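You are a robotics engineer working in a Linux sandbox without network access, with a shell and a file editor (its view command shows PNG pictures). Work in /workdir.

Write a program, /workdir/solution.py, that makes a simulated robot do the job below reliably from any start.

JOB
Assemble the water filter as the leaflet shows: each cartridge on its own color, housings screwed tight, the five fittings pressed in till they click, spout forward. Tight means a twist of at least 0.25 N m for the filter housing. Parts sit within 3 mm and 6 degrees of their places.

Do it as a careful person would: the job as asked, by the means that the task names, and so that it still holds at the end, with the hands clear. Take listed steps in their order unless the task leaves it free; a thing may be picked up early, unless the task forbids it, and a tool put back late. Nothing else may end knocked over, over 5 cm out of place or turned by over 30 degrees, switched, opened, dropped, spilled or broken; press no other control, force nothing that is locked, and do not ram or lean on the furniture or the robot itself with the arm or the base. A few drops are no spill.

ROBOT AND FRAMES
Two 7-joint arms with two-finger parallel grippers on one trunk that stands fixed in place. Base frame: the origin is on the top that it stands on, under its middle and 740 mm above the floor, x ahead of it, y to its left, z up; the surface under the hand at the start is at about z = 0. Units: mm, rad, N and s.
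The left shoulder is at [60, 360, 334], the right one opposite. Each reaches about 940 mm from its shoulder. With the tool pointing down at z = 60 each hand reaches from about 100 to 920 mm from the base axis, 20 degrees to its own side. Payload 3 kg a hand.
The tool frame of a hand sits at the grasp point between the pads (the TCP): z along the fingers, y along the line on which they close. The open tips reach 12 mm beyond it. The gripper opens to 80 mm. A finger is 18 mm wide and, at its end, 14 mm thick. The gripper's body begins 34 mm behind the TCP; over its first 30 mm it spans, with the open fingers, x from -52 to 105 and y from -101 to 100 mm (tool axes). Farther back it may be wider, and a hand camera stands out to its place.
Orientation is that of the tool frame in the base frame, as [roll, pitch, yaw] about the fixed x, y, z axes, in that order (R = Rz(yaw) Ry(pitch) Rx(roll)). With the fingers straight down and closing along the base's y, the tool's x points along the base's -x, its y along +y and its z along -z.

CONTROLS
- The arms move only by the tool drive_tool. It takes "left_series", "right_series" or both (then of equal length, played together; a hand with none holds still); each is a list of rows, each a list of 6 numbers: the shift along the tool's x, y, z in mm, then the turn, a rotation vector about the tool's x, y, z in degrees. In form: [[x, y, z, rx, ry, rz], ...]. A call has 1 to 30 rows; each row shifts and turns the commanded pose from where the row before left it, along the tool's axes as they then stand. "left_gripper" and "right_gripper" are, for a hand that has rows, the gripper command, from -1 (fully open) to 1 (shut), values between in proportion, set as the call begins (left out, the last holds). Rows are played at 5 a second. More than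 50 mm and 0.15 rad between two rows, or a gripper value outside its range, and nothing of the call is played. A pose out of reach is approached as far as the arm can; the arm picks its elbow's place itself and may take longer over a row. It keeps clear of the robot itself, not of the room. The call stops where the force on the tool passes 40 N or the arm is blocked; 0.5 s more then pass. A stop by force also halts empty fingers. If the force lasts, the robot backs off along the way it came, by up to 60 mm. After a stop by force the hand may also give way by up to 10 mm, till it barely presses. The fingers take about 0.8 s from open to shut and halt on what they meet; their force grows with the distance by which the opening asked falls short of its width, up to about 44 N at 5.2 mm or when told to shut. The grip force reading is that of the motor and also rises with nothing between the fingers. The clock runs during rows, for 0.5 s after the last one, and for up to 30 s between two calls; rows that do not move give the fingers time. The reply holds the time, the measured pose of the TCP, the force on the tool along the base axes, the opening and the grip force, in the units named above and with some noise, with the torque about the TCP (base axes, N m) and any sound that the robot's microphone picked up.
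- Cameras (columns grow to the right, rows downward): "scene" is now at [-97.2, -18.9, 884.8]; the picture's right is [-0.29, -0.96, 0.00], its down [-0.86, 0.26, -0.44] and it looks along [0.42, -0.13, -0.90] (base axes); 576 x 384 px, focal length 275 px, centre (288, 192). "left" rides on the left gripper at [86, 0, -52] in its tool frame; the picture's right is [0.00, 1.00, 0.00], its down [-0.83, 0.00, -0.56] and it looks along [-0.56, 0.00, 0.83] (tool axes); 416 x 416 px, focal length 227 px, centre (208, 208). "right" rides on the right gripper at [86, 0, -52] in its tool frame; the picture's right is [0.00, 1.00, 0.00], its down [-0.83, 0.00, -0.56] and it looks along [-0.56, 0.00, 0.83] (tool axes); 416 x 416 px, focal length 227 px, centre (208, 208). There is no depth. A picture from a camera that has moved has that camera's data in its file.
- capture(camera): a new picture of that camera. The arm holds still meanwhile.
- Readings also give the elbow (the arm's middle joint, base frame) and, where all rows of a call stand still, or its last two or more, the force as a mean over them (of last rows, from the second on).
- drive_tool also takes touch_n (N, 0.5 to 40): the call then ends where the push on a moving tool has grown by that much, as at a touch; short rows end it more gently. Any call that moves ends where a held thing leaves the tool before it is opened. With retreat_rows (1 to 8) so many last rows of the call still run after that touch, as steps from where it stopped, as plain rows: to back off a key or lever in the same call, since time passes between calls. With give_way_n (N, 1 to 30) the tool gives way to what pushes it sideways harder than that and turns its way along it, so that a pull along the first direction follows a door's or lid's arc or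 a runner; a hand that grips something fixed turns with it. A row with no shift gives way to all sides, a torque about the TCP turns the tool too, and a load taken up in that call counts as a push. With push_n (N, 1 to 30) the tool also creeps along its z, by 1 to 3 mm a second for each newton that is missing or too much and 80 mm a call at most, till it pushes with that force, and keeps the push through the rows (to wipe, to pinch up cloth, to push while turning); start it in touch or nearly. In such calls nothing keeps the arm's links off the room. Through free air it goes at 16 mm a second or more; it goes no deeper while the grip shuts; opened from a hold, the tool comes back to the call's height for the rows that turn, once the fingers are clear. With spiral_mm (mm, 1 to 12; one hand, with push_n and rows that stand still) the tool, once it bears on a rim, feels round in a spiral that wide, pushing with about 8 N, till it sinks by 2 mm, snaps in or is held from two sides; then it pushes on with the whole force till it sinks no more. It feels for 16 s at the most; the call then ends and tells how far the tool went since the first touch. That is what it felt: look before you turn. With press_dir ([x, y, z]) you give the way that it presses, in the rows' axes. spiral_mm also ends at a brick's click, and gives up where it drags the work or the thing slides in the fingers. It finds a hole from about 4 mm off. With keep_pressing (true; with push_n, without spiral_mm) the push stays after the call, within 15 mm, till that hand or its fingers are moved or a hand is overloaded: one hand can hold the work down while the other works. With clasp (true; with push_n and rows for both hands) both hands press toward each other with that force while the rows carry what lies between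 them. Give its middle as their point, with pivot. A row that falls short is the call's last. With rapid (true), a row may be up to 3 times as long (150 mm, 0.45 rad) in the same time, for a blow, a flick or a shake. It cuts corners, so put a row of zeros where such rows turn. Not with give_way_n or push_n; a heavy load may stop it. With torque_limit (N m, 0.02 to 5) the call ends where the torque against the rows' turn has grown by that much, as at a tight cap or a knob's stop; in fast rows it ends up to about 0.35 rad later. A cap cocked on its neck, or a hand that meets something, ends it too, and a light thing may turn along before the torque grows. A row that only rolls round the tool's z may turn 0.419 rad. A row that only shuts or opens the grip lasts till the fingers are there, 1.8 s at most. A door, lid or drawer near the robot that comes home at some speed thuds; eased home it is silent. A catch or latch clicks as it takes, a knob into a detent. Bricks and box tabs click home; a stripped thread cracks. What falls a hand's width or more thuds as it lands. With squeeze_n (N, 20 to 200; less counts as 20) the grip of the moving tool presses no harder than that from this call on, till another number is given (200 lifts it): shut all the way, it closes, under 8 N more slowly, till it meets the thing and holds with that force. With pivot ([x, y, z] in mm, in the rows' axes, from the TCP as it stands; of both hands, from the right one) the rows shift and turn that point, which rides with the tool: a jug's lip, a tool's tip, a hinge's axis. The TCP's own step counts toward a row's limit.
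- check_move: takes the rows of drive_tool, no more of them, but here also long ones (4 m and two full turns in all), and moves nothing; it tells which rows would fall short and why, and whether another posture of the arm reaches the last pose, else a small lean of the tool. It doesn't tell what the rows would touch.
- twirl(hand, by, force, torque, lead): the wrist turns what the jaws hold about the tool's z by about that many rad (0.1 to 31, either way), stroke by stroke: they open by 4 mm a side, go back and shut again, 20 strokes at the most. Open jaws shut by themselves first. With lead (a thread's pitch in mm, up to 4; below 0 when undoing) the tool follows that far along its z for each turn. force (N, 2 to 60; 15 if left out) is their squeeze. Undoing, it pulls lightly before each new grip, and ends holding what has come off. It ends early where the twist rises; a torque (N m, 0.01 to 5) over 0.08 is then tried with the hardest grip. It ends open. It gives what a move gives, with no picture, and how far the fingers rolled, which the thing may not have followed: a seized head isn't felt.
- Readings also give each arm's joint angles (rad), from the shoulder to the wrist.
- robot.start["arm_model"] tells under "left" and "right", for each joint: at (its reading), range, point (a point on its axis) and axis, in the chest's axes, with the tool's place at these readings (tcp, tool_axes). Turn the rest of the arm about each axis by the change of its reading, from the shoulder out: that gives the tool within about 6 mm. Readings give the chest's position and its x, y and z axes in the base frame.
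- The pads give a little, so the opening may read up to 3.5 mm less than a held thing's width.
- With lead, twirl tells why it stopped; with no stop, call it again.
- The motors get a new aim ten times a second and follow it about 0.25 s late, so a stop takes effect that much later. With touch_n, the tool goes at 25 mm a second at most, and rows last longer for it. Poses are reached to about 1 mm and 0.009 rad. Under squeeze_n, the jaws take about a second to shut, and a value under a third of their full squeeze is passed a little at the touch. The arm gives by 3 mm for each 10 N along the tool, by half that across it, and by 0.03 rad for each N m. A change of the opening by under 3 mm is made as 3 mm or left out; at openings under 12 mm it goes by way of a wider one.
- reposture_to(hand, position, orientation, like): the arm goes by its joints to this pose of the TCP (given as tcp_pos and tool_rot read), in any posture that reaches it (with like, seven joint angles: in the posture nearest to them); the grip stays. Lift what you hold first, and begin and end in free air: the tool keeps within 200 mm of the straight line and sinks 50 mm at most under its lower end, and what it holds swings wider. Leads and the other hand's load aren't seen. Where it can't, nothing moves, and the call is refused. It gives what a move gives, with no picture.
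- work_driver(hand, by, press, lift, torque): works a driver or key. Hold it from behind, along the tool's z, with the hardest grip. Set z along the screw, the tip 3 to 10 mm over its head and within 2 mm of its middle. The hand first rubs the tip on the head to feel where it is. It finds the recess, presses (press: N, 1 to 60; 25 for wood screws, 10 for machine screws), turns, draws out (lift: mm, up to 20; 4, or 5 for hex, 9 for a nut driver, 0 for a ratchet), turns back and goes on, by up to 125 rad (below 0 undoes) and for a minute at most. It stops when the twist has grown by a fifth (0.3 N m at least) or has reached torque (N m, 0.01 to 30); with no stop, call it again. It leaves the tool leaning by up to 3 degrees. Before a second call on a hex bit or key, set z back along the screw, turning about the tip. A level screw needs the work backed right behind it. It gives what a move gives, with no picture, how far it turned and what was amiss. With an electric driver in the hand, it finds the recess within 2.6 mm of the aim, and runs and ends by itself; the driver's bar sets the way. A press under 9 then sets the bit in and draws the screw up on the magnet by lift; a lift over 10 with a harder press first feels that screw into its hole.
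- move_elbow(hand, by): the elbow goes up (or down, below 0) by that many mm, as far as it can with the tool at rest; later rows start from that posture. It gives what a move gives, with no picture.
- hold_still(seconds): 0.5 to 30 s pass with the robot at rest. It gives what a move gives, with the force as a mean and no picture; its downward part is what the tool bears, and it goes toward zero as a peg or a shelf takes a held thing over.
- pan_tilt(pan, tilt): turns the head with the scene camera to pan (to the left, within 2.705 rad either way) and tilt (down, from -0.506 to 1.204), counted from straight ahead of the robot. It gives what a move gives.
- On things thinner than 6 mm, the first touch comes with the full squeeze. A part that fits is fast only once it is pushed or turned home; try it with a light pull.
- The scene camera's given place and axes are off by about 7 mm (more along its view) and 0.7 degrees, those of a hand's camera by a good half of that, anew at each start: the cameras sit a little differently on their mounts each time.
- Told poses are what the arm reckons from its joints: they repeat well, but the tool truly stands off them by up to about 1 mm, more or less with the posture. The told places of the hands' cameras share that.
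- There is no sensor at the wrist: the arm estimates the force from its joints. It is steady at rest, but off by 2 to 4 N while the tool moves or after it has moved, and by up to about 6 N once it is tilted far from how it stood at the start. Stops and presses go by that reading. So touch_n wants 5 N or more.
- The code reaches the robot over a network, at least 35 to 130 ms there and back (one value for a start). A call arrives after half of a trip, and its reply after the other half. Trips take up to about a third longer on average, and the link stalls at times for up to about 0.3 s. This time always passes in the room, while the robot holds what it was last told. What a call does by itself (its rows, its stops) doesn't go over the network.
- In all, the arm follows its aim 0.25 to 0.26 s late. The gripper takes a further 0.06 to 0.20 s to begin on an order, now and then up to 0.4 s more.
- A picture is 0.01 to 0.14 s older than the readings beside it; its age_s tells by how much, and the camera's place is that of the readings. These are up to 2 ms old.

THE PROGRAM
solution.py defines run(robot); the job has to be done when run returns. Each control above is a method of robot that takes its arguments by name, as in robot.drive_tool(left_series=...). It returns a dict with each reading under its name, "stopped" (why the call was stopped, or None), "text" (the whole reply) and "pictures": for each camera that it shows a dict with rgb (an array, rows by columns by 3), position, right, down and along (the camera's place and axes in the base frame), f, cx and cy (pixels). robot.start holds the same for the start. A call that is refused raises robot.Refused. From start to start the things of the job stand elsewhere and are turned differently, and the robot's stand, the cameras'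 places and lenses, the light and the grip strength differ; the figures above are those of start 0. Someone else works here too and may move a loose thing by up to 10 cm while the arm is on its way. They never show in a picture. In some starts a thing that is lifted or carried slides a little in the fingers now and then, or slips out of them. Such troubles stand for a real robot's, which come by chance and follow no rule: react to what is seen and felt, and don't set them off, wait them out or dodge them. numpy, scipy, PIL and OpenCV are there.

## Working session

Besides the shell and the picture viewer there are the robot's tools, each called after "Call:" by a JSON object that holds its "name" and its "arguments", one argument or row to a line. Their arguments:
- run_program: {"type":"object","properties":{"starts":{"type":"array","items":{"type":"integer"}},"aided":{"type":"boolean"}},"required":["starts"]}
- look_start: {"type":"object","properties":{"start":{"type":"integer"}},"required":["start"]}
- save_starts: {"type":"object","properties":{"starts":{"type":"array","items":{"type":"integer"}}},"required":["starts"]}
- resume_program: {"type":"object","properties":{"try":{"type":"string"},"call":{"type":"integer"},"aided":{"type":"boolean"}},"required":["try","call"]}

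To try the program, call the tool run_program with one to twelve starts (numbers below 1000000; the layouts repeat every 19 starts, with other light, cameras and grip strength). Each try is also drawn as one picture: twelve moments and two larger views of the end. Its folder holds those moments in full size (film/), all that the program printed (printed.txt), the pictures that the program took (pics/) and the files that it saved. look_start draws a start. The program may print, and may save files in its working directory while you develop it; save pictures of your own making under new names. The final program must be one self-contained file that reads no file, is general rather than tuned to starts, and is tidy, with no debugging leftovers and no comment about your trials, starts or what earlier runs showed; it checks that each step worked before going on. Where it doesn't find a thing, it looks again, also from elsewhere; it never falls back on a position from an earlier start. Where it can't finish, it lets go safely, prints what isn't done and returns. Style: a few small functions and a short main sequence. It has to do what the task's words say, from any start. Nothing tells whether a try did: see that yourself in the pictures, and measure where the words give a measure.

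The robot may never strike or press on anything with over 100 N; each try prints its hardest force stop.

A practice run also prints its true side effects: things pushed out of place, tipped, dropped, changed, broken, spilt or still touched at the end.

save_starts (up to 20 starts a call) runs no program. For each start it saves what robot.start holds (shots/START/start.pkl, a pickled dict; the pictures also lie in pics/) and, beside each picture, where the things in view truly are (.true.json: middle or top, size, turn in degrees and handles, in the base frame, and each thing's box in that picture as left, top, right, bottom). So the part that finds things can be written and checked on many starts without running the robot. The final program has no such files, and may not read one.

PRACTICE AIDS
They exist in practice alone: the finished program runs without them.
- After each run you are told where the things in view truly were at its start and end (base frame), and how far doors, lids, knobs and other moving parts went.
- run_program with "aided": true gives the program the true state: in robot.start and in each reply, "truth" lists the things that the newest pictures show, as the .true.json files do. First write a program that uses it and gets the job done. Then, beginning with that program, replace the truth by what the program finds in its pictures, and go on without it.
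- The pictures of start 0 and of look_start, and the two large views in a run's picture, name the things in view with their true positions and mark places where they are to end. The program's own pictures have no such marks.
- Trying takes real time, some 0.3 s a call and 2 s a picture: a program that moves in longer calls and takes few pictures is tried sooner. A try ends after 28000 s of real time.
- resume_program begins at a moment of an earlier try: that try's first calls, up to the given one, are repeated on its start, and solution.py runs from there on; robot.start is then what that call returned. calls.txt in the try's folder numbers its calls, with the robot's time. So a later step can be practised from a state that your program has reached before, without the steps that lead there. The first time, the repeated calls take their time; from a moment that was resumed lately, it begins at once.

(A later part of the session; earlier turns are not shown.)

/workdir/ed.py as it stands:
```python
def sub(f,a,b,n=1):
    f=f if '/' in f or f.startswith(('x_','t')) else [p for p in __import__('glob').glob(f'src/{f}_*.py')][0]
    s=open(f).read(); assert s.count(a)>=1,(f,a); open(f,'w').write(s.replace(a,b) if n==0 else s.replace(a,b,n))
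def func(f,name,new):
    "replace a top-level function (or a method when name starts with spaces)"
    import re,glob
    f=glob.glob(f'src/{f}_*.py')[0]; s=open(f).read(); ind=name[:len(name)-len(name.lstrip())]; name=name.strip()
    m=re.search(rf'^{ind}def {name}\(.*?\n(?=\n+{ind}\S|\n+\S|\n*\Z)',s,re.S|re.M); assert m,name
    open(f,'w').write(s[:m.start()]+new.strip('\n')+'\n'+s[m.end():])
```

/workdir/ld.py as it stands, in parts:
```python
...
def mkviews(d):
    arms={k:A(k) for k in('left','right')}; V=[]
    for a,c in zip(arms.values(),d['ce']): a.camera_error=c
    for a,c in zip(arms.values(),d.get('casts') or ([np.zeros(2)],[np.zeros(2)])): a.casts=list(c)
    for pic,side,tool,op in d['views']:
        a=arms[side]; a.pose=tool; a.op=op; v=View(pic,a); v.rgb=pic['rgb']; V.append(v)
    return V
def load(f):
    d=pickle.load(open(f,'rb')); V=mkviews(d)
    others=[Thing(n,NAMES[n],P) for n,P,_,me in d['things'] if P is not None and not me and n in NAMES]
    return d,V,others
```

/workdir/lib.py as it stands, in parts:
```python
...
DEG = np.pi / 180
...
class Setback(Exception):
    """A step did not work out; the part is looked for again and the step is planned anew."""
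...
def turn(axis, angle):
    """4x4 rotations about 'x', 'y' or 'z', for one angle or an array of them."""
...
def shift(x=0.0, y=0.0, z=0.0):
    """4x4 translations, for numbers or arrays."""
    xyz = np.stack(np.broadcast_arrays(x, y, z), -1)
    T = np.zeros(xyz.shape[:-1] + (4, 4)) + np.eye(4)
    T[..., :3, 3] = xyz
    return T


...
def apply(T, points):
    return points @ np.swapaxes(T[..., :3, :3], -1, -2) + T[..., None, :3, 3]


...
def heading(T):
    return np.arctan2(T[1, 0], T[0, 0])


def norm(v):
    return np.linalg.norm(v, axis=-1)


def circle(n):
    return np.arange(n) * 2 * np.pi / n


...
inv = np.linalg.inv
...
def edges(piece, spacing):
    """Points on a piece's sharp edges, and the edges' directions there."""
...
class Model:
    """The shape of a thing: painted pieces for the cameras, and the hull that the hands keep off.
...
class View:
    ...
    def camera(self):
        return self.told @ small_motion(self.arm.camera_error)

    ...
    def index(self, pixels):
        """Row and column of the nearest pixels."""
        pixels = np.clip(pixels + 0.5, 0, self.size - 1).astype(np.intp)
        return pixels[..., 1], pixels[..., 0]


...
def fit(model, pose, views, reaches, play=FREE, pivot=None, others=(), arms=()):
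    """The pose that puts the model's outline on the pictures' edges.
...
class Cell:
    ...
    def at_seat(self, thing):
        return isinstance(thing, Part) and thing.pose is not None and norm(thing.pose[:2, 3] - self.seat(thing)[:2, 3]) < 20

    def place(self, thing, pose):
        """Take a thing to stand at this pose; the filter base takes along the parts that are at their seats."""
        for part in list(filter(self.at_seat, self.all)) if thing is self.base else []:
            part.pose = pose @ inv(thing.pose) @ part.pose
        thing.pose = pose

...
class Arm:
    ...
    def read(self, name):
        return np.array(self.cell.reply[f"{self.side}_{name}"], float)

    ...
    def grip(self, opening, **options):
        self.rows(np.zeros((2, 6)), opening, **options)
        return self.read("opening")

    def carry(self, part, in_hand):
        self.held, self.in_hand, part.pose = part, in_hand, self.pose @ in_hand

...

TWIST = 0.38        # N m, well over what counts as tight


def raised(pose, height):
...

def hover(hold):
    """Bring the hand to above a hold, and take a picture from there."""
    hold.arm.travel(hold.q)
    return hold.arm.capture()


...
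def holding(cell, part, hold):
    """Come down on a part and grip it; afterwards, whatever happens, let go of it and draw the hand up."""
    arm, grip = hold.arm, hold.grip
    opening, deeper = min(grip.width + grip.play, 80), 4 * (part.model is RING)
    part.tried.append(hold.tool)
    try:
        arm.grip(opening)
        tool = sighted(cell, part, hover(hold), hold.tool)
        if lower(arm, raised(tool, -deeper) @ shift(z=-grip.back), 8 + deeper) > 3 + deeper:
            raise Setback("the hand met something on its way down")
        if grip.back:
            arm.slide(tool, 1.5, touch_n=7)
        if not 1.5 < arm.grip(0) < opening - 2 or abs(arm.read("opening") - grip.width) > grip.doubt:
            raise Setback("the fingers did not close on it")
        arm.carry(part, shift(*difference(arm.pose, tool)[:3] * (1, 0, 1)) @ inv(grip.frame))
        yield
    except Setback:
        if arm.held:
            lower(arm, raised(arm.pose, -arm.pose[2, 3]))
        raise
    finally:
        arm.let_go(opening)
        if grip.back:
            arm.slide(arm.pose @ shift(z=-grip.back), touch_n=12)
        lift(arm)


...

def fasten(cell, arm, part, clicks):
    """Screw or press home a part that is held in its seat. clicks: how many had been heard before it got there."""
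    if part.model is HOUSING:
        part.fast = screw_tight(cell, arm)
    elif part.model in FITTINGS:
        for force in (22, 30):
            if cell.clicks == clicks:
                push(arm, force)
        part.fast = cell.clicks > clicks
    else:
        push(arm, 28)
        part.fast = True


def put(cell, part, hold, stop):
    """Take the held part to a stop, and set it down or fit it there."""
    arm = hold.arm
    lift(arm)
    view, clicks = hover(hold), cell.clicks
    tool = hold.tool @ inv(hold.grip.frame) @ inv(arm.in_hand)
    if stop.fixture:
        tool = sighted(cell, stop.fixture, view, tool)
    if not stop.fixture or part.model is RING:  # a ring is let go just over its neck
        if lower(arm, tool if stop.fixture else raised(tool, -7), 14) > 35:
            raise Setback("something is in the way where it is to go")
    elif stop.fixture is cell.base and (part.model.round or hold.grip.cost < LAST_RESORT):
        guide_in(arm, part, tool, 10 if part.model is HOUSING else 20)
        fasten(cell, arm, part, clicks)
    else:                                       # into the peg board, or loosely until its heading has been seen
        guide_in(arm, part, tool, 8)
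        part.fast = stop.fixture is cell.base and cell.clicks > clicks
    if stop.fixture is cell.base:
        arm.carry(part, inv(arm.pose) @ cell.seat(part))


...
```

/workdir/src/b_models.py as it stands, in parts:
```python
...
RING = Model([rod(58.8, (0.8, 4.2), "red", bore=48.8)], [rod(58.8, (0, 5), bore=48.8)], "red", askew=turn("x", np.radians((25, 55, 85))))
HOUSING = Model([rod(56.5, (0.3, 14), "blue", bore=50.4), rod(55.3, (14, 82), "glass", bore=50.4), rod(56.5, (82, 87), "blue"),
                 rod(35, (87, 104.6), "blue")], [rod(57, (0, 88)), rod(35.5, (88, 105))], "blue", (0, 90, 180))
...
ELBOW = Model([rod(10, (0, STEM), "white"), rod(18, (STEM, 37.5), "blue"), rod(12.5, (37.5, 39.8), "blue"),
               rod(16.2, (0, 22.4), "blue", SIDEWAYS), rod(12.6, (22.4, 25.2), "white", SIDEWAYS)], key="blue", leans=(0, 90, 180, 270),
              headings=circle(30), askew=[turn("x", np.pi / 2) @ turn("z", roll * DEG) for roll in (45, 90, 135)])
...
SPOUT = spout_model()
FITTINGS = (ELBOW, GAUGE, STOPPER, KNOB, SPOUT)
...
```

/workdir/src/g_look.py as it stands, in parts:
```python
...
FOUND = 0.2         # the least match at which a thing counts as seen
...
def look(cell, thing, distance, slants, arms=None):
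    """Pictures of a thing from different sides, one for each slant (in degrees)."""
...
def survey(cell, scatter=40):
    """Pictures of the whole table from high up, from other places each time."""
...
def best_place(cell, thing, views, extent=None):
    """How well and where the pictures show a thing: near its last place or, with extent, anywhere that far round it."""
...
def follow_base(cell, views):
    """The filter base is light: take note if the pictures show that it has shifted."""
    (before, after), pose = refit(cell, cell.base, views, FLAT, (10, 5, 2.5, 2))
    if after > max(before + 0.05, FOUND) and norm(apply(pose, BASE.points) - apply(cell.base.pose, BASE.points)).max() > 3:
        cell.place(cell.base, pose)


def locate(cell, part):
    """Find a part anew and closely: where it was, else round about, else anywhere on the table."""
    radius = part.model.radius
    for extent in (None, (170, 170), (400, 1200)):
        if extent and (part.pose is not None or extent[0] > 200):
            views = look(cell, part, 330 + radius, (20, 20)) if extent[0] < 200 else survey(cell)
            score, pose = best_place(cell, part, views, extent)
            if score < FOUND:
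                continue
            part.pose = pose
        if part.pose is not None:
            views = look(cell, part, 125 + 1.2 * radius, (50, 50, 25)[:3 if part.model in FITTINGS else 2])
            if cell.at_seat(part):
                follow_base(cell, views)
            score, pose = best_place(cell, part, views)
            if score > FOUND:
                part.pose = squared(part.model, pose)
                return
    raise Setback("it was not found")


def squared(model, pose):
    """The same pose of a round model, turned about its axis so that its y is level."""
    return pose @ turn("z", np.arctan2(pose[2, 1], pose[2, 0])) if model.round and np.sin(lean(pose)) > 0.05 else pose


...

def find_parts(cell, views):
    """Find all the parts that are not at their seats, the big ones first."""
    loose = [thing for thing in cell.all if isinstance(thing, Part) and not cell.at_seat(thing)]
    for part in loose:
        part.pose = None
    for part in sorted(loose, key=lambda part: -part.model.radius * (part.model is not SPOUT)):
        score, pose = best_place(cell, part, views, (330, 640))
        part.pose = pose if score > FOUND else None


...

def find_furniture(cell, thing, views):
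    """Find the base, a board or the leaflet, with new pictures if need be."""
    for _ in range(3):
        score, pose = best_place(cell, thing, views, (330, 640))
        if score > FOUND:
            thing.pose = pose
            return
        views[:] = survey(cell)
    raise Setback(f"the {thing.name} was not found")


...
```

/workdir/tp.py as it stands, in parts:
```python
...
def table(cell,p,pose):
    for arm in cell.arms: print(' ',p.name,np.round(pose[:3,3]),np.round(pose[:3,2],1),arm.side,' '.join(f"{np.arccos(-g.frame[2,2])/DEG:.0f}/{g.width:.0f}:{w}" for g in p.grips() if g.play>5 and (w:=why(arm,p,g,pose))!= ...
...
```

```bash
cd /workdir && cat x_debug.py x_res.py pl.py ld.py ed.py build.py th7.py
```

```text
# ================================================================ development harness
import sys, time, pickle, traceback
np.set_printoptions(precision=1, suppress=True, linewidth=200)
class Spy:
    def __init__(s, robot): s.r=robot; s.start=robot.start; s.Refused=robot.Refused; s.n=0; s.truth=robot.start.get('truth') or []; s.t=0; s.last=robot.start; s.log=[]
    def __getattr__(s, name):
        def f(**k):
            s.n+=1; h=k.get('hand') or ('left' if 'left_series' in k else 'right')
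            if name=='reposture_to':
                c=CELL[0]; a=c.arms[h=='right']
                e=dict(n=s.n,side=h,q=a.q,other=a.other.q,goal=np.array(k['like']),op=float(a.read('opening')),hand=a.outline(),held=a.held and a.held.name,things=[(t.name,t.pose) for t in c.things if t is not a.held],got=None); s.log.append(e)
            try: r=getattr(s.r,name)(**k)
            except s.Refused as x: print('  #%d %s REFUSED %s'%(s.n,name,str(x)[:100])); s.n-=1; raise
            if name=='reposture_to': e['got']=np.array(r[h+'_joint angles']); e['dt']=r['time']-s.t
            if r.get('truth'): s.truth=r['truth']
            if name=='capture': s.pic=r['pictures'][k['camera']]; return r
            s.t=r.get('time',s.t); s.last=r
            extra=' '.join(l for l in r['text'].split('\n') if l and not l.startswith(('left','right','time','chest','head','stops so')))
            for a,b in (('; the commanded pose now lies on the row\'s line, as far along as the tool got',''),('; the commanded pose is now the measured one',''),('the force on the tool changed by as much as was asked','touch'),(' (right hand)',''),(' (left hand)',''),('it sank and bears again, or is held from two sides','sank/held'),('tool went since the first touch','went')): extra=extra.replace(a,b)
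            if extra or 'push_n' in k or VERBOSE[0] and name!='reposture_to': print('  #%d t%.0f %s%s'%(s.n,s.t,name[:5],k.get('push_n','')),h[0],np.array(r[h+'_tcp_pos']),'F',np.array(r[h+'_ft_force']).round(),'op',r[h+'_opening'],extra[:200])
            return r
        return f
VERBOSE=[0]; SPY=[]; CELL=[]
_ci=Cell.__init__
def _cell(s,r): _ci(s,r); CELL.append(s)
Cell.__init__=_cell
def true_of(thing, pose=None):
    pose=thing.pose if pose is None else pose
    c=[t for t in SPY[0].truth if t['name']==thing.name or thing.name in t['name']]
    if pose is None: return ''
    m=apply(pose,thing.model.middle[None])[0]; s='at %s lean %.0f'%(m.round(),lean(pose)/DEG)+('' if thing.model.round else ' hd %.0f'%(heading(pose)/DEG))
    if not c: return s
    t=min(c,key=lambda t:norm(m-t['centre']))
    return s+' err %s tilt %s'%(m-t['centre'],t['tilt'])+('' if thing.model.round else ' yaw %.0f'%(t['yaw']+90))
_View=View.__init__
def _init(s,picture,arm): _View(s,picture,arm); s.rgb=picture['rgb']; s.n=SPY[0].n; s.pic=picture
View.__init__=_init
def snap(view,items,tag):
    k=2; im=cv2.resize(view.rgb[...,::-1],None,fx=k,fy=k,interpolation=cv2.INTER_CUBIC)
    for m,T in items:
        if T is None: continue
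        l=outline(m,T[None],view); uv=view.project(apply(inv(view.camera)@T,l.points[0]))[l.weight[0]>0]
        for p in (uv+.5)*k-.5: cv2.circle(im,tuple(int(x) for x in np.clip(p,-9999,9999)*8),8,(255,0,255),-1,cv2.LINE_AA,3)
    im=np.ascontiguousarray(im[::-1,::-1]); cv2.putText(im,tag,(5,60),0,.9,(0,255,255),2); cv2.imwrite(f'v{view.n:04d}.jpg',im,[1,80])
def state(cell,thing): return [(t.name,t.pose,(getattr(t,'done',0),getattr(t,'fast',0)),t is thing) for t in cell.all]
def dump(name,cell,thing,views,**k):
    pickle.dump(dict(name=thing.name,pose=thing.pose,things=state(cell,thing),truth=SPY[0].truth,qs=[a.q for a in cell.arms],
        views=[(v.pic,v.arm.side,v.tool,v.opening) for v in views],ce=[a.camera_error for a in cell.arms],casts=[[np.median(a.casts,0)] if a.casts else [] for a in cell.arms],**k),open(f'{name}{SPY[0].n:04d}.pkl','wb'))
_best=best_place
def best_place(cell,thing,views,extent=None):
    t=time.process_time(); s,P=_best(cell,thing,views,extent)
    print(' #%d %s %s %.2f'%(SPY[0].n,'see' if len(views)<6 else 'survey',thing.name,s),true_of(thing,P) if P is not None and len(views)!=6 else '' if P is None else '%s lean %.0f'%(apply(P,thing.model.middle[None])[0].round(),lean(P)/DEG),extent if extent and len(views)<6 else '')
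    if len(views)<6 or thing is cell.base:
        dump('b',cell,thing,views,extent=extent,result=P)
        for v in views: snap(v,[(thing.model,P)],thing.name)
    return s,P
_refit=refit; ITEMS={}
def refit(cell,thing,views,play,*a,**k):
    view=views[0]; s,P=_refit(cell,thing,views,play,*a,**k); d=difference(thing.pose,P); held=view.arm.held is thing
    print(' #%d %s %s %.2f>%.2f by %s %.1fdeg;'%(SPY[0].n,'held' if held else 'refit',thing.name,*s,(apply(P,thing.model.middle[None])[0]-thing.middle()),norm(d[3:])/DEG),true_of(thing,P))
    if len(views)>1: return s,P
    ITEMS.setdefault(view.n,[]).append((thing.model,P)); snap(view,ITEMS[view.n],thing.name); dump('h' if held else 'r',cell,thing,[view],result=P)
    return s,P
_move=move
def move(cell,o,a,b,stop):
    G=a.grip.frame
    print('#%d t%.0f MOVE %s: %s tilt %.0f w%.0f/%.0f cost %.1f,%.1f,%.1f rise %.0f,%.0f -> %s %s lean %.0f'%(SPY[0].n,SPY[0].t,o.name,a.arm.side,np.arccos(-G[2,2])/DEG*np.sign(G[2,0]+1e-6),
        a.grip.width,a.grip.play,a.grip.cost,a.cost,b.cost,a.rise,b.rise,stop.fixture and stop.fixture.name,stop.pose[:3,3].round(),lean(stop.pose)/DEG))
    return _move(cell,o,a,b,stop)
_next=next_move
def next_move(cell,part):
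    dump('p',cell,part,[],tried=part.tried); t=time.process_time()
    try: return _next(cell,part)
    finally:
        if time.process_time()-t>15: print('  slow plan %.0f'%(time.process_time()-t))
_ref=refasten
def refasten(cell,part): print('#%d t%.0f REFASTEN %s fast %s'%(SPY[0].n,SPY[0].t,part.name,part.fast)); return _ref(cell,part)
_press=press_ring
def press_ring(cell,part): print('#%d t%.0f PRESS'%(SPY[0].n,SPY[0].t)); _press(cell,part)
_lower=lower
def lower(arm,goal,*a):
    r=_lower(arm,goal,*a)
    if arm.held: print('  #%d lowered %.1f'%(SPY[0].n,r),(arm.pose[:2,3]-goal[:2,3]))
    return r
_route=Arm.route
def route(s,goal):
    try: return _route(s,goal)
    except Setback: pickle.dump(dict(side=s.side,q=s.q,other=s.other.q,goal=goal,hand=s.outline(),things=[(t.name,t.pose) for t in s.cell.things if t is not s.held]),open('noway%04d.pkl'%SPY[0].n,'wb')); raise
Arm.route=route
def _sbi(s,*a):
    Exception.__init__(s,*a)
    if 'no way of gripping it was' not in a[0] and not isinstance(s,Refusal): print('  #%d SETBACK'%SPY[0].n,a[0][:120])
Setback.__init__=_sbi
_run=run
def run(robot):
    real=sys.stdout; sys.stdout=open('out.txt','w',buffering=1); SPY.append(Spy(robot)); t=time.time()
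    try: _run(SPY[0])
    except Exception: traceback.print_exc(file=sys.stdout); print('CRASH',file=real)
    pickle.dump(SPY[0].log,open('moves.pkl','wb'))
    print('END t%.0f real %.0f cpu %.0f'%(SPY[0].t,time.time()-t,time.process_time())); sys.stdout=real
    L=open('out.txt').read().split('\n'); print(L[-2],'setbacks',sum('SETBACK' in l for l in L),L[-3])


# ================================================================ resume helpers
def restore(path):
    """A cell with the things of a dump."""
    d=pickle.load(open(path,'rb')); cell=Cell(SPY[0]); steps=leaflet_steps(); parts=sum(steps,[])
    cell.unseen=[]; d['things']=[t for t in d['things'] if t[0]!='unseen things']; F={t.name:t for t in [cell.base,cell.peg_board,Thing('rib board',RIB_BOARD),Thing('leaflet',LEAFLET)]}; cell.all+=[F[t[0]] for t in d['things'] if t[0] in F]+parts
    me=None
    for t,(n,P,(done,fast),it) in zip(cell.all,d['things']):
        assert t.name==n,(t.name,n); t.pose=P; t.fast=bool(fast); t.done=bool(done)
        if it: me=t
    for a,c in zip(cell.arms,d['ce']): a.camera_error=c
    for a,c in zip(cell.arms,d.get('casts',())): a.casts=list(c)*5
    if d.get('result') is not None and '/b' in path: me.pose=squared(me.model,d['result'])
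    if 'left_tcp_pos' not in cell.reply: cell.call('hold_still',seconds=0.5)
    return cell,steps,me
def shot(arm,tag):
    v=arm.capture(); snap(v,[],tag)
"planner from a dump"
from tp import *
def restore(path,n=0):
    d=pickle.load(open(path,'rb')); cell=Cell(fake.Fake(lib,n)); steps=leaflet_steps(); parts=sum(steps,[]); cell.unseen=[]
    F={t.name:t for t in [cell.base,cell.peg_board,Thing('rib board',RIB_BOARD),Thing('leaflet',LEAFLET)]}; cell.all+=[F[t[0]] for t in d['things'] if t[0] in F]+parts; me=None
    for t,(n,P,(done,fast),it) in zip(cell.all,[t for t in d['things'] if t[0]!='unseen things']):
        assert t.name==n,(t.name,n); t.pose=P; t.fast=bool(fast); t.done=bool(done)
        if it: me=t
    for a,q in zip(cell.arms,d['qs']): cell.robot.q[a.side]=q
    cell.reply=cell.robot.rep()
    return cell,parts,me
def show(m):
    a,b,stop=m; G=a.grip.frame
    print(a.arm.side,'tilt %.0f w%.0f/%.0f cost %.1f,%.1f,%.1f'%(np.arccos(-G[2,2])/DEG*np.sign(G[2,0]+1e-6),a.grip.width,a.grip.play,a.grip.cost,a.cost,b.cost),stop.fixture and stop.fixture.name,stop.pose[:3,3].round(),'lean %.0f hd %.0f'%(lean(stop.pose)/DEG,heading(stop.pose)/DEG))
"load dumps of the harness"
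from ds import *
import fake
NAMES={'seal ring':RING,'filter housing':HOUSING,'sediment cartridge':CARTRIDGES['white'],'carbon cartridge':CARTRIDGES['black'],'mineral cartridge':CARTRIDGES['green'],'inlet elbow':ELBOW,'pressure gauge':GAUGE,'flush stopper':STOPPER,'tap knob':KNOB,'filter spout':SPOUT,'filter base':BASE,'peg board':PEG_BOARD,'rib board':RIB_BOARD,'leaflet':LEAFLET,'pole':POLE,'pedestal':PEDESTAL}
def mkviews(d):
    arms={k:A(k) for k in('left','right')}; V=[]
    for a,c in zip(arms.values(),d['ce']): a.camera_error=c
    for a,c in zip(arms.values(),d.get('casts') or ([np.zeros(2)],[np.zeros(2)])): a.casts=list(c)
    for pic,side,tool,op in d['views']:
        a=arms[side]; a.pose=tool; a.op=op; v=View(pic,a); v.rgb=pic['rgb']; V.append(v)
    return V
def load(f):
    d=pickle.load(open(f,'rb')); V=mkviews(d)
    others=[Thing(n,NAMES[n],P) for n,P,_,me in d['things'] if P is not None and not me and n in NAMES]
    return d,V,others
def sub(f,a,b,n=1):
    f=f if '/' in f or f.startswith(('x_','t')) else [p for p in __import__('glob').glob(f'src/{f}_*.py')][0]
    s=open(f).read(); assert s.count(a)>=1,(f,a); open(f,'w').write(s.replace(a,b) if n==0 else s.replace(a,b,n))
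def func(f,name,new):
    "replace a top-level function (or a method when name starts with spaces)"
    import re,glob
    f=glob.glob(f'src/{f}_*.py')[0]; s=open(f).read(); ind=name[:len(name)-len(name.lstrip())]; name=name.strip()
    m=re.search(rf'^{ind}def {name}\(.*?\n(?=\n+{ind}\S|\n+\S|\n*\Z)',s,re.S|re.M); assert m,name
    open(f,'w').write(s[:m.start()]+new.strip('\n')+'\n'+s[m.end():])
import sys,glob
parts=sorted(glob.glob('src/[a-i]_*.py'))
src=''.join(open(p).read() for p in parts)
open('lib.py','w').write(src)
if len(sys.argv)>1: open('solution.py','w').write(src+''.join(open(p).read() for p in sys.argv[1:] if p!='-'))
import pickle,numpy as np
np.set_printoptions(precision=1,suppress=True,linewidth=200)
norm=lambda a:np.linalg.norm(a,axis=-1)
R=[r for r in pickle.load(open('v/hand_r.pkl','rb')) if r[4]]
def corr(r,k,g,mid):
    n,p,cur,off,ok,a,b,ma,mb,cam,s,hd,tool=r
    if mid: a,b=ma,mb
    ray=b-cam; x,y,z=ray
    b2=b+ray*(a[2]-b[2])/z if abs(z)>20 else b
    d=(b2-a)[:2]; doubt=k*np.outer((x,y),(x,y))/(k*(x*x+y*y)+z*z)
    return g*(d-doubt@d)
f=lambda a:'%.2f/%.1f/%.1f'%(np.sqrt((a**2).sum(1).mean()),np.percentile(norm(a),90),norm(a).max())
for n in('cartridge','elbow','gauge','knob','stopper','spout'):
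    g=[r for r in R if r[0]==n]; off=np.array([r[3] for r in g]); print(n,len(g),'before',f(off))
    for mid in(0,1):
        print('   mid',mid,' '.join('k%g g%g %s |'%(k,G,f(off+np.array([corr(r,k,G,mid) for r in g]))) for k in(0.36,2) for G in(.5,.75,1)))
print([ (r[2][2],round(r[11][0],1),round(r[11][1],1)) for r in R if r[0]=='elbow' and r[11]])
```

```bash
cd /workdir && cat th.py th4.py th5.py th6.py; cat tp.py fake.py par.sh
```

```text
"in-hand pose test on dumps"
from ld import *
import glob,re,sys
np.set_printoptions(precision=1,suppress=True,linewidth=200)
def cases():
    for f in sorted(glob.glob('runs/02[3-9]_*/out.txt')):
        L=open(f).read().split('\n'); cur=None
        for i,l in enumerate(L):
            m=re.search(r'MOVE ([\w ]+): (\w+) tilt (\S+) (w\S+)',l)
            if m: cur=m.groups()
            m=re.search(r'#(\d+) refit (filter base|peg board)',l)
            p=m and f.replace('out.txt','r%04d.pkl'%int(m.group(1)))
            if m and cur and cur[0]!='seal ring' and __import__('os').path.exists(p):
                nxt=[]
                for x in L[i+1:i+7]:
                    if ' see ' in x or 'refit' in x: break
                    nxt.append(x)
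                t=' '.join(nxt); w=re.search(r'went: \[(.*?)\]([^#]*)',t); lo=re.search(r'lowered (\S+) \[(.*?)\]',t)
                if not lo: continue
                off=np.array(lo.group(2).split(),float); ok=True
                if w: v=np.array(eval(w.group(1))); off=off+v[:2]; ok=('sank' in w.group(2) or 'snap' in w.group(2) or cur[0]=='filter housing')
                yield p,cur,off,ok
def est(model,P,view,play,reaches=(4,2,1)):
    return fit(model,P,[view],reaches,play,view.tool)
if __name__=='__main__':
    C=[]
    for p,cur,off,ok in cases():
        d=pickle.load(open(p,'rb')); tool=d['views'][0][2]; n=cur[0]
        c=[P for nn,P,*_ in d['things'] if nn==n and P is not None]
        P=min(c,key=lambda P:NAMES[n].distance(P,np.r_[tool[:3,3],0][None])[0])
        m=apply(P,NAMES[n].middle[None])[0]; T=[t for t in d['truth'] if t['name']==n]; t=min(T,key=lambda t:norm(m-t['centre'])) if T else None
        C.append((p,cur,off,ok,P,t,{k:d[k] for k in('views','ce','casts') if k in d}))
    pickle.dump(C,open('v/hand.pkl','wb')); print(len(C))
from th import *
C=pickle.load(open('v/hand.pkl','rb')); C=[c for c in C if c[1][0]=='inlet elbow' and c[1][2]!='60' and c[5]]
def elbow(a,b,top,side=16.2,zc=30.5,dens=1):
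    S=shift(z=zc)@turn('y',np.pi/2)
    m=Model([rod(10,(0,STEM),'white'),rod(18,(STEM,a),'blue')]+([rod(b,(a,top),'blue')] if b else [])+[rod(side,(0,22.4),'blue',S),rod(12.6,(22.4,25.2),'white',S)],key='blue',headings=circle(30))
    m.spacing/=dens
    return m
V=[mkviews(c[6])[0] for c in C]
for name,M in(('old',ELBOW),('37/12.5',elbow(37,12.5,39.8)),('38/14',elbow(38,14,39.8)),('37.5',elbow(37.5,0,0)),('37/12.5 d2',elbow(37,12.5,39.8,dens=2)),('37/12.5 15.8',elbow(37,12.5,39.8,15.8,dens=2)),('37/12.5 z30',elbow(37,12.5,39.8,16,30,dens=2)),('37/12.5 z31',elbow(37,12.5,39.8,16,31,dens=2))):
  for play in((3,3,3,.02,.02,.15),(3,3,0,0,0,.15)):
    E=[];S=[]
    for (p,cur,off,ok,P,t,d),v in zip(C,V):
        Q=fit(M,P,[v],(4,2,1),play); S.append(match(M,Q[None],[v],partly=True)[0,0])
        E.append((heading(Q)/DEG-(t['yaw']+180)+180)%360-180)
    E=np.array(E); print(name,play,'mean %.1f sd %.1f max %.1f score %.2f'%(E.mean(),E.std(),abs(E).max(),np.mean(S)))
exec(open('th4.py').read().split('for name,M')[0])
from mont import mont
M=elbow(37.5,12.5,39.8,dens=2); R=[]
for (p,cur,off,ok,P,t,d),v in zip(C,V):
    Q=fit(M,P,[v],(4,2,1),(3,3,3,.02,.02,.15)); e=(heading(Q)/DEG-(t['yaw']+180)+180)%360-180
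    Q2=fit(M,Q,[v],(2,1,1),(3,3,3,.02,.02,.15)); e2=(heading(Q2)/DEG-(t['yaw']+180)+180)%360-180
    R.append((abs(e),p,Q,v,P)); print(p[5:],cur[2],'%.1f %.1f'%(e,e2),difference(P,Q)/(1,1,1,DEG,DEG,DEG))
ims=[]
for e,p,Q,v,P in sorted(R,key=lambda r:-r[0])[:6]:
        k=4; c=v.project(apply(inv(v.camera)@Q,M.middle[None]))[0].astype(int); x0,y0=c-64
        im=cv2.resize(v.rgb[y0:y0+128,x0:x0+128,::-1],None,fx=k,fy=k,interpolation=cv2.INTER_CUBIC)
        l=outline(M,Q[None],v); uv=v.project(apply(inv(v.camera)@Q,l.points[0]))[l.weight[0]>0]
        for q in (uv-(x0,y0)+.5)*k-.5: cv2.circle(im,tuple(int(x) for x in q*8),16,(255,0,255),-1,cv2.LINE_AA,3)
        for q in (trace(M,Q,v,1,())[2]-(x0,y0)+.5)*k-.5: cv2.circle(im,tuple(int(x) for x in q*8),16,(0,255,0),-1,cv2.LINE_AA,3)
        ims.append(np.ascontiguousarray(im[::-1,::-1]))
mont(ims,'v/m.jpg',3,.9)
from th import *
import collections
C=pickle.load(open('v/hand.pkl','rb')); R=[]
for p,cur,off,ok,P,t,d in C:
    if cur[0] in('filter housing',) : continue
    v=mkviews(d)[0]; M=NAMES[cur[0]]; n=cur[0].split()[-1]
    Q=fit(M,P,[v],(5,3,1.5,1),(3,3,3,.02,.02,.15*(not M.round))); s=match(M,Q[None],[v],partly=True)[0,0]
    low=min((0,M.high[2]),key=lambda z:apply(P,np.array([[0,0,z]]))[0,2]); tip=np.array([[0,0,low]])
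    R.append((n,p,cur,off,ok,apply(P,tip)[0],apply(Q,tip)[0],apply(P,M.middle[None])[0],apply(Q,M.middle[None])[0],v.camera[:3,3],s,None if M.round or t is None else ((heading(Q)/DEG-(t['yaw']+90+90*(n=='elbow'))+180)%360-180,(heading(P)/DEG-(t['yaw']+90+90*(n=='elbow'))+180)%360-180),v.tool))
pickle.dump(R,open('v/hand_r.pkl','wb'))
"offline planner test on fitted poses"
from ds import *
import sys,time,fake
def parts():
    P=[Part('seal ring',RING_KIND,shift(*at,BASE_TOP)) for at in NECKS.values()]
    P+=[Part(n+' cartridge',CARTRIDGE_KINDS[p],shift(*NECKS[p],BASE_TOP)) for n,p in(('sediment','white'),('carbon','black'),('mineral','green'))]
    P+=[Part('filter housing',HOUSING_KIND,shift(*at,44.5)) for at in NECKS.values()]
    for n,k,p,a in(('inlet elbow',ELBOW_KIND,'blue',90),('pressure gauge',GAUGE_KIND,'brass',0),('flush stopper',STOPPER_KIND,'red',0),('tap knob',KNOB_KIND,'black',0),('filter spout',SPOUT_KIND,'white',0)):
        P.append(Part(n,k,shift(*PORTS[p],PORT_TOP-STEM)@turn('z',a*DEG)))
    return P
def level(m,P):
    return P@turn('z',np.arctan2(P[2,1],P[2,0])) if m.round and lean(P)>.1 else P
def setup(n):
    f,ce=pickle.load(open(f'v/fit{n}.pkl','rb')); cell=Cell(fake.Fake(lib,n)); cell.unseen=[]; P=parts(); M=dict(ITEMS); T=truths(log(n))
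    for k,pose in f[3:]:
        p=next((p for p in P if p.name==k and p.pose is None),None)
        if p:
            p.pose=pose; d,dl,x=err(p,T)
            if p.model is RING: pose=shift(*pose[:2,3],18)
            else:
                if x['tilt']==0: pose=np.eye(4) if p.model.round else turn('z',heading(pose))
                if x['tilt']==180: pose=turn('x',np.pi)
                pose=shift(*(x['centre']-apply(pose,p.model.middle[None])[0]))@pose
                low=apply(pose,p.model.points); fl=floor_under(low[:,:2],cell.things)
                if p.model is not SPOUT: pose=shift(z=np.clip((fl-low[:,2]).max(),0,2))@pose
            if p.model is SPOUT: pose=cell.peg_holes()[0]
            p.pose=level(p.model,pose); cell.all.append(p)
        elif k=='filter base': cell.base.pose=pose; cell.all.append(cell.base)
        elif 'peg' in k: cell.peg_board.pose=pose; cell.all.append(cell.peg_board)
        else: cell.all.append(Thing(k,M[k],pose))
    return cell,P
def why(arm,part,grip,pose):
    cell, hand = arm.cell, hand_balls(grip.width + grip.play)
    tools = pose @ part.kind.symmetries @ grip.frame
    tools = tools[(lean(tools) > 95 * DEG) & (move_balls(tools, hand) @ (0, 0, 1, -1) > 0.5).all(-1)]
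    if not len(tools): return '-'
    balls = move_balls(shift(z=np.array([0, 6, 20, 45])[:, None]) @ tools, hand)
    room = cell.distance(balls, [part]).min((0,2)); own=part.model.distance(pose, balls).min((0, 2))
    if room.max()<.3:
        b=balls[:,room.argmax()]; t=min((t for t in cell.things if t is not part),key=lambda t:t.model.distance(t.pose,b).min()); return f'{t.name.split()[-1]}{room.max():.0f}'
    if own[room>.3].max()<.3: return 'own%.0f'%own.max()
    q=np.vstack([arm.kin.postures(t,.09) for t in tools[(room>.3)&(own>.3)]])
    if not len(q): return 'ik'
    r=arm.room(q,hand[:1],skip=[part])[0]
    if r.max()<10: return 'link%.0f'%r.max()
    h=find_hold(arm,part,grip,pose)
    return 'OK%.1f'%h.cost if h else 'rise'
def table(cell,p,pose):
    for arm in cell.arms: print(' ',p.name,np.round(pose[:3,3]),np.round(pose[:3,2],1),arm.side,' '.join(f"{np.arccos(-g.frame[2,2])/DEG:.0f}/{g.width:.0f}:{w}" for g in p.grips() if g.play>5 and (w:=why(arm,p,g,pose))!='-'))
for n in map(int,sys.argv[1:] if __name__=='__main__' else []):
    cell,P=setup(n); out=''; t0=time.time()
    def go(p,clear=None):
        global out
        t=time.time(); o=p; p,(a,b,stop)=(p,clear) if clear else next_move(cell,p); out+='{spo}'*(o is not p); G=a.grip.frame; last=stop.fixture is cell.base
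        out+=f"{a.arm.side[0]}{np.arccos(-G[2,2])/DEG:.0f}"+('!' if a.grip.cost>=2 else '')+(f"({a.cost:.0f},{b.cost:.0f})" if max(a.cost,b.cost)>2.5 else '')+('' if last else '>H>' if stop.fixture else f'>{lean(b.tool@inv(G))/DEG:.0f}>')+('' if time.time()-t<5 else f'[{time.time()-t:.0f}s]')
        arm=a.arm; cell.robot.op[arm.side]=a.grip.width+a.grip.play; cell.reply=cell.robot.rep()
        for tag,h in(('toA',a),('toB',b),('park',None)):
            t=time.time()
            try: arm.travel(h.q if h else PARKED)
            except Setback:
                out+=' NOWAY-'+tag+' '; pickle.dump(dict(side=arm.side,q=arm.q,other=arm.other.q,goal=h.q if h else PARKED,hand=arm.outline(),things=[(t.name,t.pose) for t in cell.things if t is not arm.held]),open(f'v/noway{n}_{len(out)}.pkl','wb'))
                cell.robot.q[arm.side]=h.q if h else PARKED; cell.reply=cell.robot.rep()
            if time.time()-t>4: out+='[route %.0fs]'%(time.time()-t)
            if h is a: arm.carry(p,inv(G))
            elif h is b: arm.held=None; p.pose=b.tool@inv(G)
        p.pose=b.tool@inv(G); p.pose=level(p.model,p.pose if stop.fixture else at_rest(p.model,p.pose,cell.things)); p.done=p.fast=last
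    lib.locate=lambda c,p:None; lib.move=lambda c,p,*m:(globals().__setitem__('out',out+' ASIDE '+p.name[-7:]+':'),go(p,m))
    for group in (P[:3],P[3:6],P[6:9],P[9:13],P[13:]):
        k=P.index(group[-1])+1
        if 3<k<14: free_hemmed_in(cell,P[:k],{6:P[6:9],9:P[9:13],13:P[13:]}[k])
        for rnd in range(3):
            for p in group:
                if p.done: continue
                out+=' '+p.name.split()[-1][:3]+':'
                try:
                    for i in range(6):
                        if not p.done: go(p)
                except Setback:
                    out+='X'
        for p in group:
            if not p.done: out+=' FAIL'
            p.pose=cell.seat(p); p.done=p.fast=True
    print(n,'%.0fs'%(time.time()-t0),out,flush=True)
"kinematic stand-in for the robot (offline planner tests)"
import numpy as np,pickle,json,re,glob
from scipy.spatial.transform import Rotation
def truth(n):
    out=[]
    for f in glob.glob(f'shots/{n}/**/*.true.json',recursive=True):
        j=json.load(open(f)); j=j if isinstance(j,list) else j.get('things',j)
        for t in j:
            if not any(o['name']==t['name'] and o.get('centre')==t.get('centre') for o in out): out.append(t)
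    return out
class Fake:
    class Refused(Exception): pass
    def __init__(s,S,n):
        s.S=S; s.start=pickle.load(open(f'shots/{n}/start.pkl','rb')); s.start['truth']=s.truth=truth(n)
        s.k={h:S.Kinematics(h) for h in('left','right')}; s.q={h:np.array(s.start[h+'_joint angles']) for h in s.k}; s.op={h:80 for h in s.k}; s.t=0
    def rep(s):
        r=dict(time=s.t,stopped=None,text='',truth=s.truth)
        for h in s.k:
            T=s.k[h].tool(s.q[h]); r[h+'_tcp_pos']=T[:3,3]; r[h+'_tool_rot']=Rotation.from_matrix(T[:3,:3]).as_euler('xyz'); r[h+'_joint angles']=s.q[h]; r[h+'_opening']=s.op[h]
        return r
    def reposture_to(s,hand,position,orientation,like):
        s.t+=1+np.abs(s.q[hand]-like).max()*2; s.q[hand]=np.array(like); return s.rep()
    def pan_tilt(s,**k): return s.rep()
    def capture(s,camera): return dict(pictures={camera:None},truth=s.truth)
# par.sh "cmd" : runs cmd on all layouts with two processes
export OMP_NUM_THREADS=1
$1 0 2 4 6 8 10 12 14 16 18 > v/o1 2>&1 &
$1 1 3 5 7 9 11 13 15 17 > v/o2 2>&1; wait; cat v/o1 v/o2 | sort -n -s
```

```bash
cd /workdir && cp -r src v/src_bak_ctx && cat > /tmp/ed1.py <<'EOF'
from ed import *
# 1: the held part as the hand's camera sees it
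sub('h','''def hover(hold):''','''def check_in_hand(arm, view):
    """Correct the pose of the held, upright part by what the hand's camera shows of it across its line of sight."""
    part, middle = arm.held, arm.held.middle()
    pose = fit(part.model, part.pose, [view], (5, 3, 1.5, 1, 1), (3, 3, 3, 0.02, 0.02, 0.15 * (not part.model.round)))
    sight = (middle - view.camera[:3, 3]) / norm(middle - view.camera[:3, 3])
    off = apply(pose, part.model.middle[None])[0] - middle
    twist = heading(pose @ inv(part.pose)) * (abs(sight[2]) > 0.6)      # a level view doesn't tell the heading
    if abs(twist) > 7 * DEG:
        raise Setback("it sits askew in the fingers")
    moved = shift(*middle + 0.75 * (off - off @ sight * sight)) @ turn("z", twist / 2) @ shift(*-middle)
    arm.carry(part, inv(arm.pose) @ moved @ part.pose)


def hover(hold):''')
sub('h','''    view, clicks = hover(hold), cell.clicks
    tool = hold.tool''','''    view, clicks = hover(hold), cell.clicks
    if stop.fixture is cell.base and part.model not in (RING, HOUSING, SPOUT):
        check_in_hand(arm, view)
    tool = hold.tool''')
# 3
sub('h','''        fasten(cell, arm, part, clicks)
    else:  ''','''        fasten(cell, arm, part, clicks)
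        if part.model in FITTINGS and not part.fast:
            raise Setback("it did not click home")
    else:  ''')
# 5
sub('h','''abs(arm.read("opening") - grip.width) > grip.doubt:''','''abs(arm.read("opening") + PAD_GIVE - grip.width) > grip.doubt:''')
sub('h','''TWIST = 0.38        # N m, well over what counts as tight
''','''TWIST = 0.38        # N m, well over what counts as tight
PAD_GIVE = 1.0      # by which the opening reads less than the width of what is held
''')
# 2
func('g','locate','''
def locate(cell, part):
    """Find a part anew and closely: where it was, else round about, else anywhere on the table."""
    radius, last = part.model.radius, part.pose
    for extent in (None, (170, 170), (400, 1200)):
        if extent and (last is not None or extent[0] > 200):
            views = look(cell, part, 330 + radius, (20, 20)) if extent[0] < 200 else survey(cell)
            score, pose = best_place(cell, part, views, extent)
            if score < FOUND:
                continue
            part.pose = pose
        if part.pose is not None:
            views = look(cell, part, 125 + 1.2 * radius, (50, 50, 25)[:3 if part.model in FITTINGS else 2])
            if cell.at_seat(part):
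                follow_base(cell, views)
            score, pose = best_place(cell, part, views)
            if score > FOUND * (1.1 if extent else 1):
                part.pose = squared(part.model, pose)
                return
            part.pose = last
    raise Setback("it was not found")
''')
s=open('src/g_look.py').read()
a=s.index('def find_parts'); b=s.index('def find_furniture')
s=s[:a]+'''def big_first(parts):
    return sorted(parts, key=lambda part: -part.model.radius * (part.model is not SPOUT))


def look_over(cell):
    """Look at the whole table again, and then for each loose part that doesn't show where it was."""
    views = survey(cell)
    for thing in (cell.base, cell.peg_board):
        score, pose = best_place(cell, thing, views, (130, 130))
        if score > FOUND / 2:
            cell.place(thing, pose)
    for part in big_first(thing for thing in cell.things if isinstance(thing, Part) and not cell.at_seat(thing)):
        score, pose = best_place(cell, part, views)
        if score < FOUND or norm(apply(pose, part.model.middle[None])[0] - part.middle()) > 12:
            with contextlib.suppress(Setback):
                locate(cell, part)


'''+s[b:]
s=s.replace('''    find_parts(cell, views)
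    cell.unseen = []''','''    for part in big_first(parts):
        score, pose = best_place(cell, part, views, (330, 640))
        part.pose = pose if score > FOUND else None
    cell.unseen = []''')
open('src/g_look.py','w').write(s)
EOF
python3 /tmp/ed1.py 2>&1 || PYTHONPATH=. python3 /tmp/ed1.py; python3 build.py; 
grep -h "survey" runs/026_*/out.txt | awk '{n=$3" "$4; s=$5; c[n]++; if(!(n in mn)||s<mn[n])mn[n]=s; if(s<0.25)lo[n]++} END{for(k in c)print k,c[k],mn[k],lo[k]}'; grep -h "did not close" -B3 runs/02[3-6]_*/out.txt | head -60
```

```text
leaflet 0.40 2 [637. 
seal ring 36 0.74 
flush stopper 38 0.49 
sediment cartridge 14 0.43 
leaflet 0.51 1 [639. 
leaflet 0.42 3 [ 
leaflet 0.43 1 [645. 
inlet elbow 24 0.47 
leaflet 0.36 1 [646. 
leaflet 0.46 1 [644. 
pressure gauge 25 0.53 
carbon cartridge 14 0.40 
leaflet 0.47 1 [635. 
filter spout 52 0.26 
mineral cartridge 16 0.64 
filter housing 57 0.33 
peg board 52 0.00 4
leaflet 0.39 2 [ 
filter base 52 0.29 
rib board 12 0.50 
tap knob 50 0.24 1
#660 t1488 MOVE seal ring: right tilt 15 w5/7 cost 2.0,1.3,1.9 rise 68,56 -> filter base [335. 150.  57.] lean 0
 #668 refit seal ring 0.34>0.81 by [ 0.5 -2.8  0. ] 0.0deg; at [349. 139.  53.] lean 23 err [ 1.  -2.9  0.9] tilt 22
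  #671 t1512 drive r [340.9 113.3  67.3] F [-3.  0.  1.] op 12.9 stopped in row 7: touch
  #672 SETBACK the fingers did not close on it
seal ring: the fingers did not close on it
--
#767 t1750 MOVE seal ring: right tilt 35 w5/7 cost 2.2,0.8,2.6 rise 68,56 -> filter base [335. 150.  57.] lean 0
 #775 refit seal ring 0.36>0.76 by [-0.  -2.5  0. ] 0.0deg; at [346. 142.  54.] lean 25 err [ 0.2 -3.6  1.1] tilt 23
  #778 t1776 drive r [359.3 166.2  69.2] F [-3. -0.  1.] op 12.1 stopped in row 8: touch
  #779 SETBACK the fingers did not close on it
seal ring: the fingers did not close on it
--
 #724 see flush stopper 0.63 at [442. 512.  26.] lean 180 err [ 0.5 -0.1 -0.2] tilt 180 
#724 t1479 MOVE flush stopper: left tilt -135 w22/10 cost 0.8,0.0,1.0 rise 44,44 -> None [451. 521.  28.] lean 104
 #728 refit flush stopper 0.86>0.94 by [-0.6 -0.7  0. ] 0.0deg; at [441. 511.  26.] lean 180 err [-0.1 -0.8 -0.2] tilt 180
  #732 SETBACK the fingers did not close on it
flush stopper: the fingers did not close on it
--
 #807 see flush stopper 0.72 at [437. 510.  26.] lean 180 err [ 1.4  0.2 -0.2] tilt 180 
#807 t1620 MOVE flush stopper: left tilt -135 w22/10 cost 0.8,0.0,1.0 rise 44,44 -> None [451. 520.  28.] lean 104
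 #811 refit flush stopper 0.80>0.93 by [ 0.2 -0.9  0. ] 0.0deg; at [438. 509.  26.] lean 180 err [ 1.5 -0.7 -0.2] tilt 180
  #815 SETBACK the fingers did not close on it
flush stopper: the fingers did not close on it
--
 #845 see flush stopper 0.70 at [441. 504.  26.] lean 180 err [ 0.6 -0.4 -0.2] tilt 180 
#845 t1682 MOVE flush stopper: left tilt -135 w22/10 cost 0.8,0.0,1.0 rise 44,44 -> None [451. 520.  28.] lean 104
 #848 refit flush stopper 0.74>0.92 by [ 0.  -1.1  0. ] 0.0deg; at [441. 502.  26.] lean 180 err [ 0.6 -1.5 -0.2] tilt 180
  #852 SETBACK the fingers did not close on it
flush stopper: the fingers did not close on it
```

```bash
cd /workdir && export OMP_NUM_THREADS=1 PYTHONPATH=. && python3 - <<'EOF'
from ed import *
sub('g','''    for part in big_first(thing for thing in cell.things if isinstance(thing, Part) and not cell.at_seat(thing)):
        score, pose = best_place(cell, part, views)
''','''    for part in big_first(thing for thing in cell.all if isinstance(thing, Part) and not cell.at_seat(thing)):
        score, pose = (0, None) if part.pose is None else best_place(cell, part, views)
''')
EOF
python3 build.py; cat > th8.py <<'EOF'
from th import *
C=pickle.load(open('v/hand.pkl','rb')); C=[c for c in C if c[1][0]=='inlet elbow' and c[5]]
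V=[mkviews(c[6])[0] for c in C]
for dens in (1,1.5,2):
  M=Model(ELBOW.pieces,key='blue',headings=circle(30)); M.spacing/=dens; M.edges=np.vstack([edges(p,M.spacing) for p in M.pieces])
  for reaches in((5,3,1.5,1),(5,3,1.5,1,1),(4,2,1,2,1,1),(4,2,2,1,1)):
    E=[];T=[]
    for (p,cur,off,ok,P,t,d),v in zip(C,V):
        mid=apply(P,M.middle[None])[0]; s=mid-v.camera[:3,3]
        if abs(s[2])/norm(s)<.6: continue
        Q=fit(M,P,[v],reaches,(3,3,3,.02,.02,.15))
        E.append((heading(Q)/DEG-(t['yaw']+180)+180)%360-180); T.append((heading(P)/DEG-(t['yaw']+180)+180)%360-180)
    E=np.array(E); T=np.array(T); print(dens,reaches,len(E),'mean %.1f sd %.1f max %.1f'%(E.mean(),E.std(),abs(E).max()))
print(T.round(1)); print(E.round(1)); print([c[1][2] for c in C])
EOF
python3 th8.py
```

```text
Traceback (most recent call last):
  File "/workdir/th8.py", line 1, in <module>
    from th import *
  File "/workdir/th.py", line 2, in <module>
    from ld import *
  File "/workdir/ld.py", line 2, in <module>
    from ds import *
  File "/workdir/ds.py", line 1, in <module>
    import pickle,glob,numpy as np,cv2
ModuleNotFoundError: No module named 'cv2'
```

```bash
cd /workdir && echo "PP=$PYTHONPATH"; export OMP_NUM_THREADS=1; python3 th8.py
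```

```text
1 (5, 3, 1.5, 1) 31 mean -0.3 sd 1.0 max 3.2
1 (5, 3, 1.5, 1, 1) 31 mean -0.3 sd 1.0 max 3.0
1 (4, 2, 1, 2, 1, 1) 31 mean -0.3 sd 1.0 max 3.0
1 (4, 2, 2, 1, 1) 31 mean -0.3 sd 1.0 max 3.1
1.5 (5, 3, 1.5, 1) 31 mean -0.3 sd 1.0 max 3.3
1.5 (5, 3, 1.5, 1, 1) 31 mean -0.3 sd 1.0 max 3.3
1.5 (4, 2, 1, 2, 1, 1) 31 mean -0.2 sd 1.0 max 3.4
1.5 (4, 2, 2, 1, 1) 31 mean -0.3 sd 1.1 max 3.4
2 (5, 3, 1.5, 1) 31 mean -0.2 sd 1.0 max 3.8
2 (5, 3, 1.5, 1, 1) 31 mean -0.2 sd 1.0 max 3.3
2 (4, 2, 1, 2, 1, 1) 31 mean -0.2 sd 1.0 max 3.1
2 (4, 2, 2, 1, 1) 31 mean -0.2 sd 1.0 max 3.1
[-3.  -2.2 -0.6 -3.  -0.1  2.8 -2.1 -1.9  3.  -1.7 -3.2 -0.2  0.2 -2.1 -2.4 -1.6 -3.  -2.9 -3.1 -2.2 -2.2  0.5 -1.1 -2.3  4.8 -0.3 -1.  -2.7 -2.3 -2.3  0. ]
[-0.5  0.3 -0.5  0.2 -0.6 -2.1  0.7 -0.1 -0.3 -0.   0.6 -1.8  0.9 -0.4 -0.1  0.  -0.2 -0.9 -0.8 -1.8  0.7 -0.8  0.4 -0.3  3.1 -0.2  0.1  0.7 -0.8 -1.1 -1.5]
['60', '-10', '60', '-10', '60', '-10', '-45', '-10', '60', '-10', '-45', '45', '-45', '32', '60', '-10', '60', '45', '45', '60', '32', '60', '-10', '60', '-10', '60', '45', '60', '-10', '60', '-10', '60', '0', '60', '60', '-10', '60', '-10', '60', '20', '32', '60', '-10', '60', '-10', '60', '-10', '60', '32']
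```

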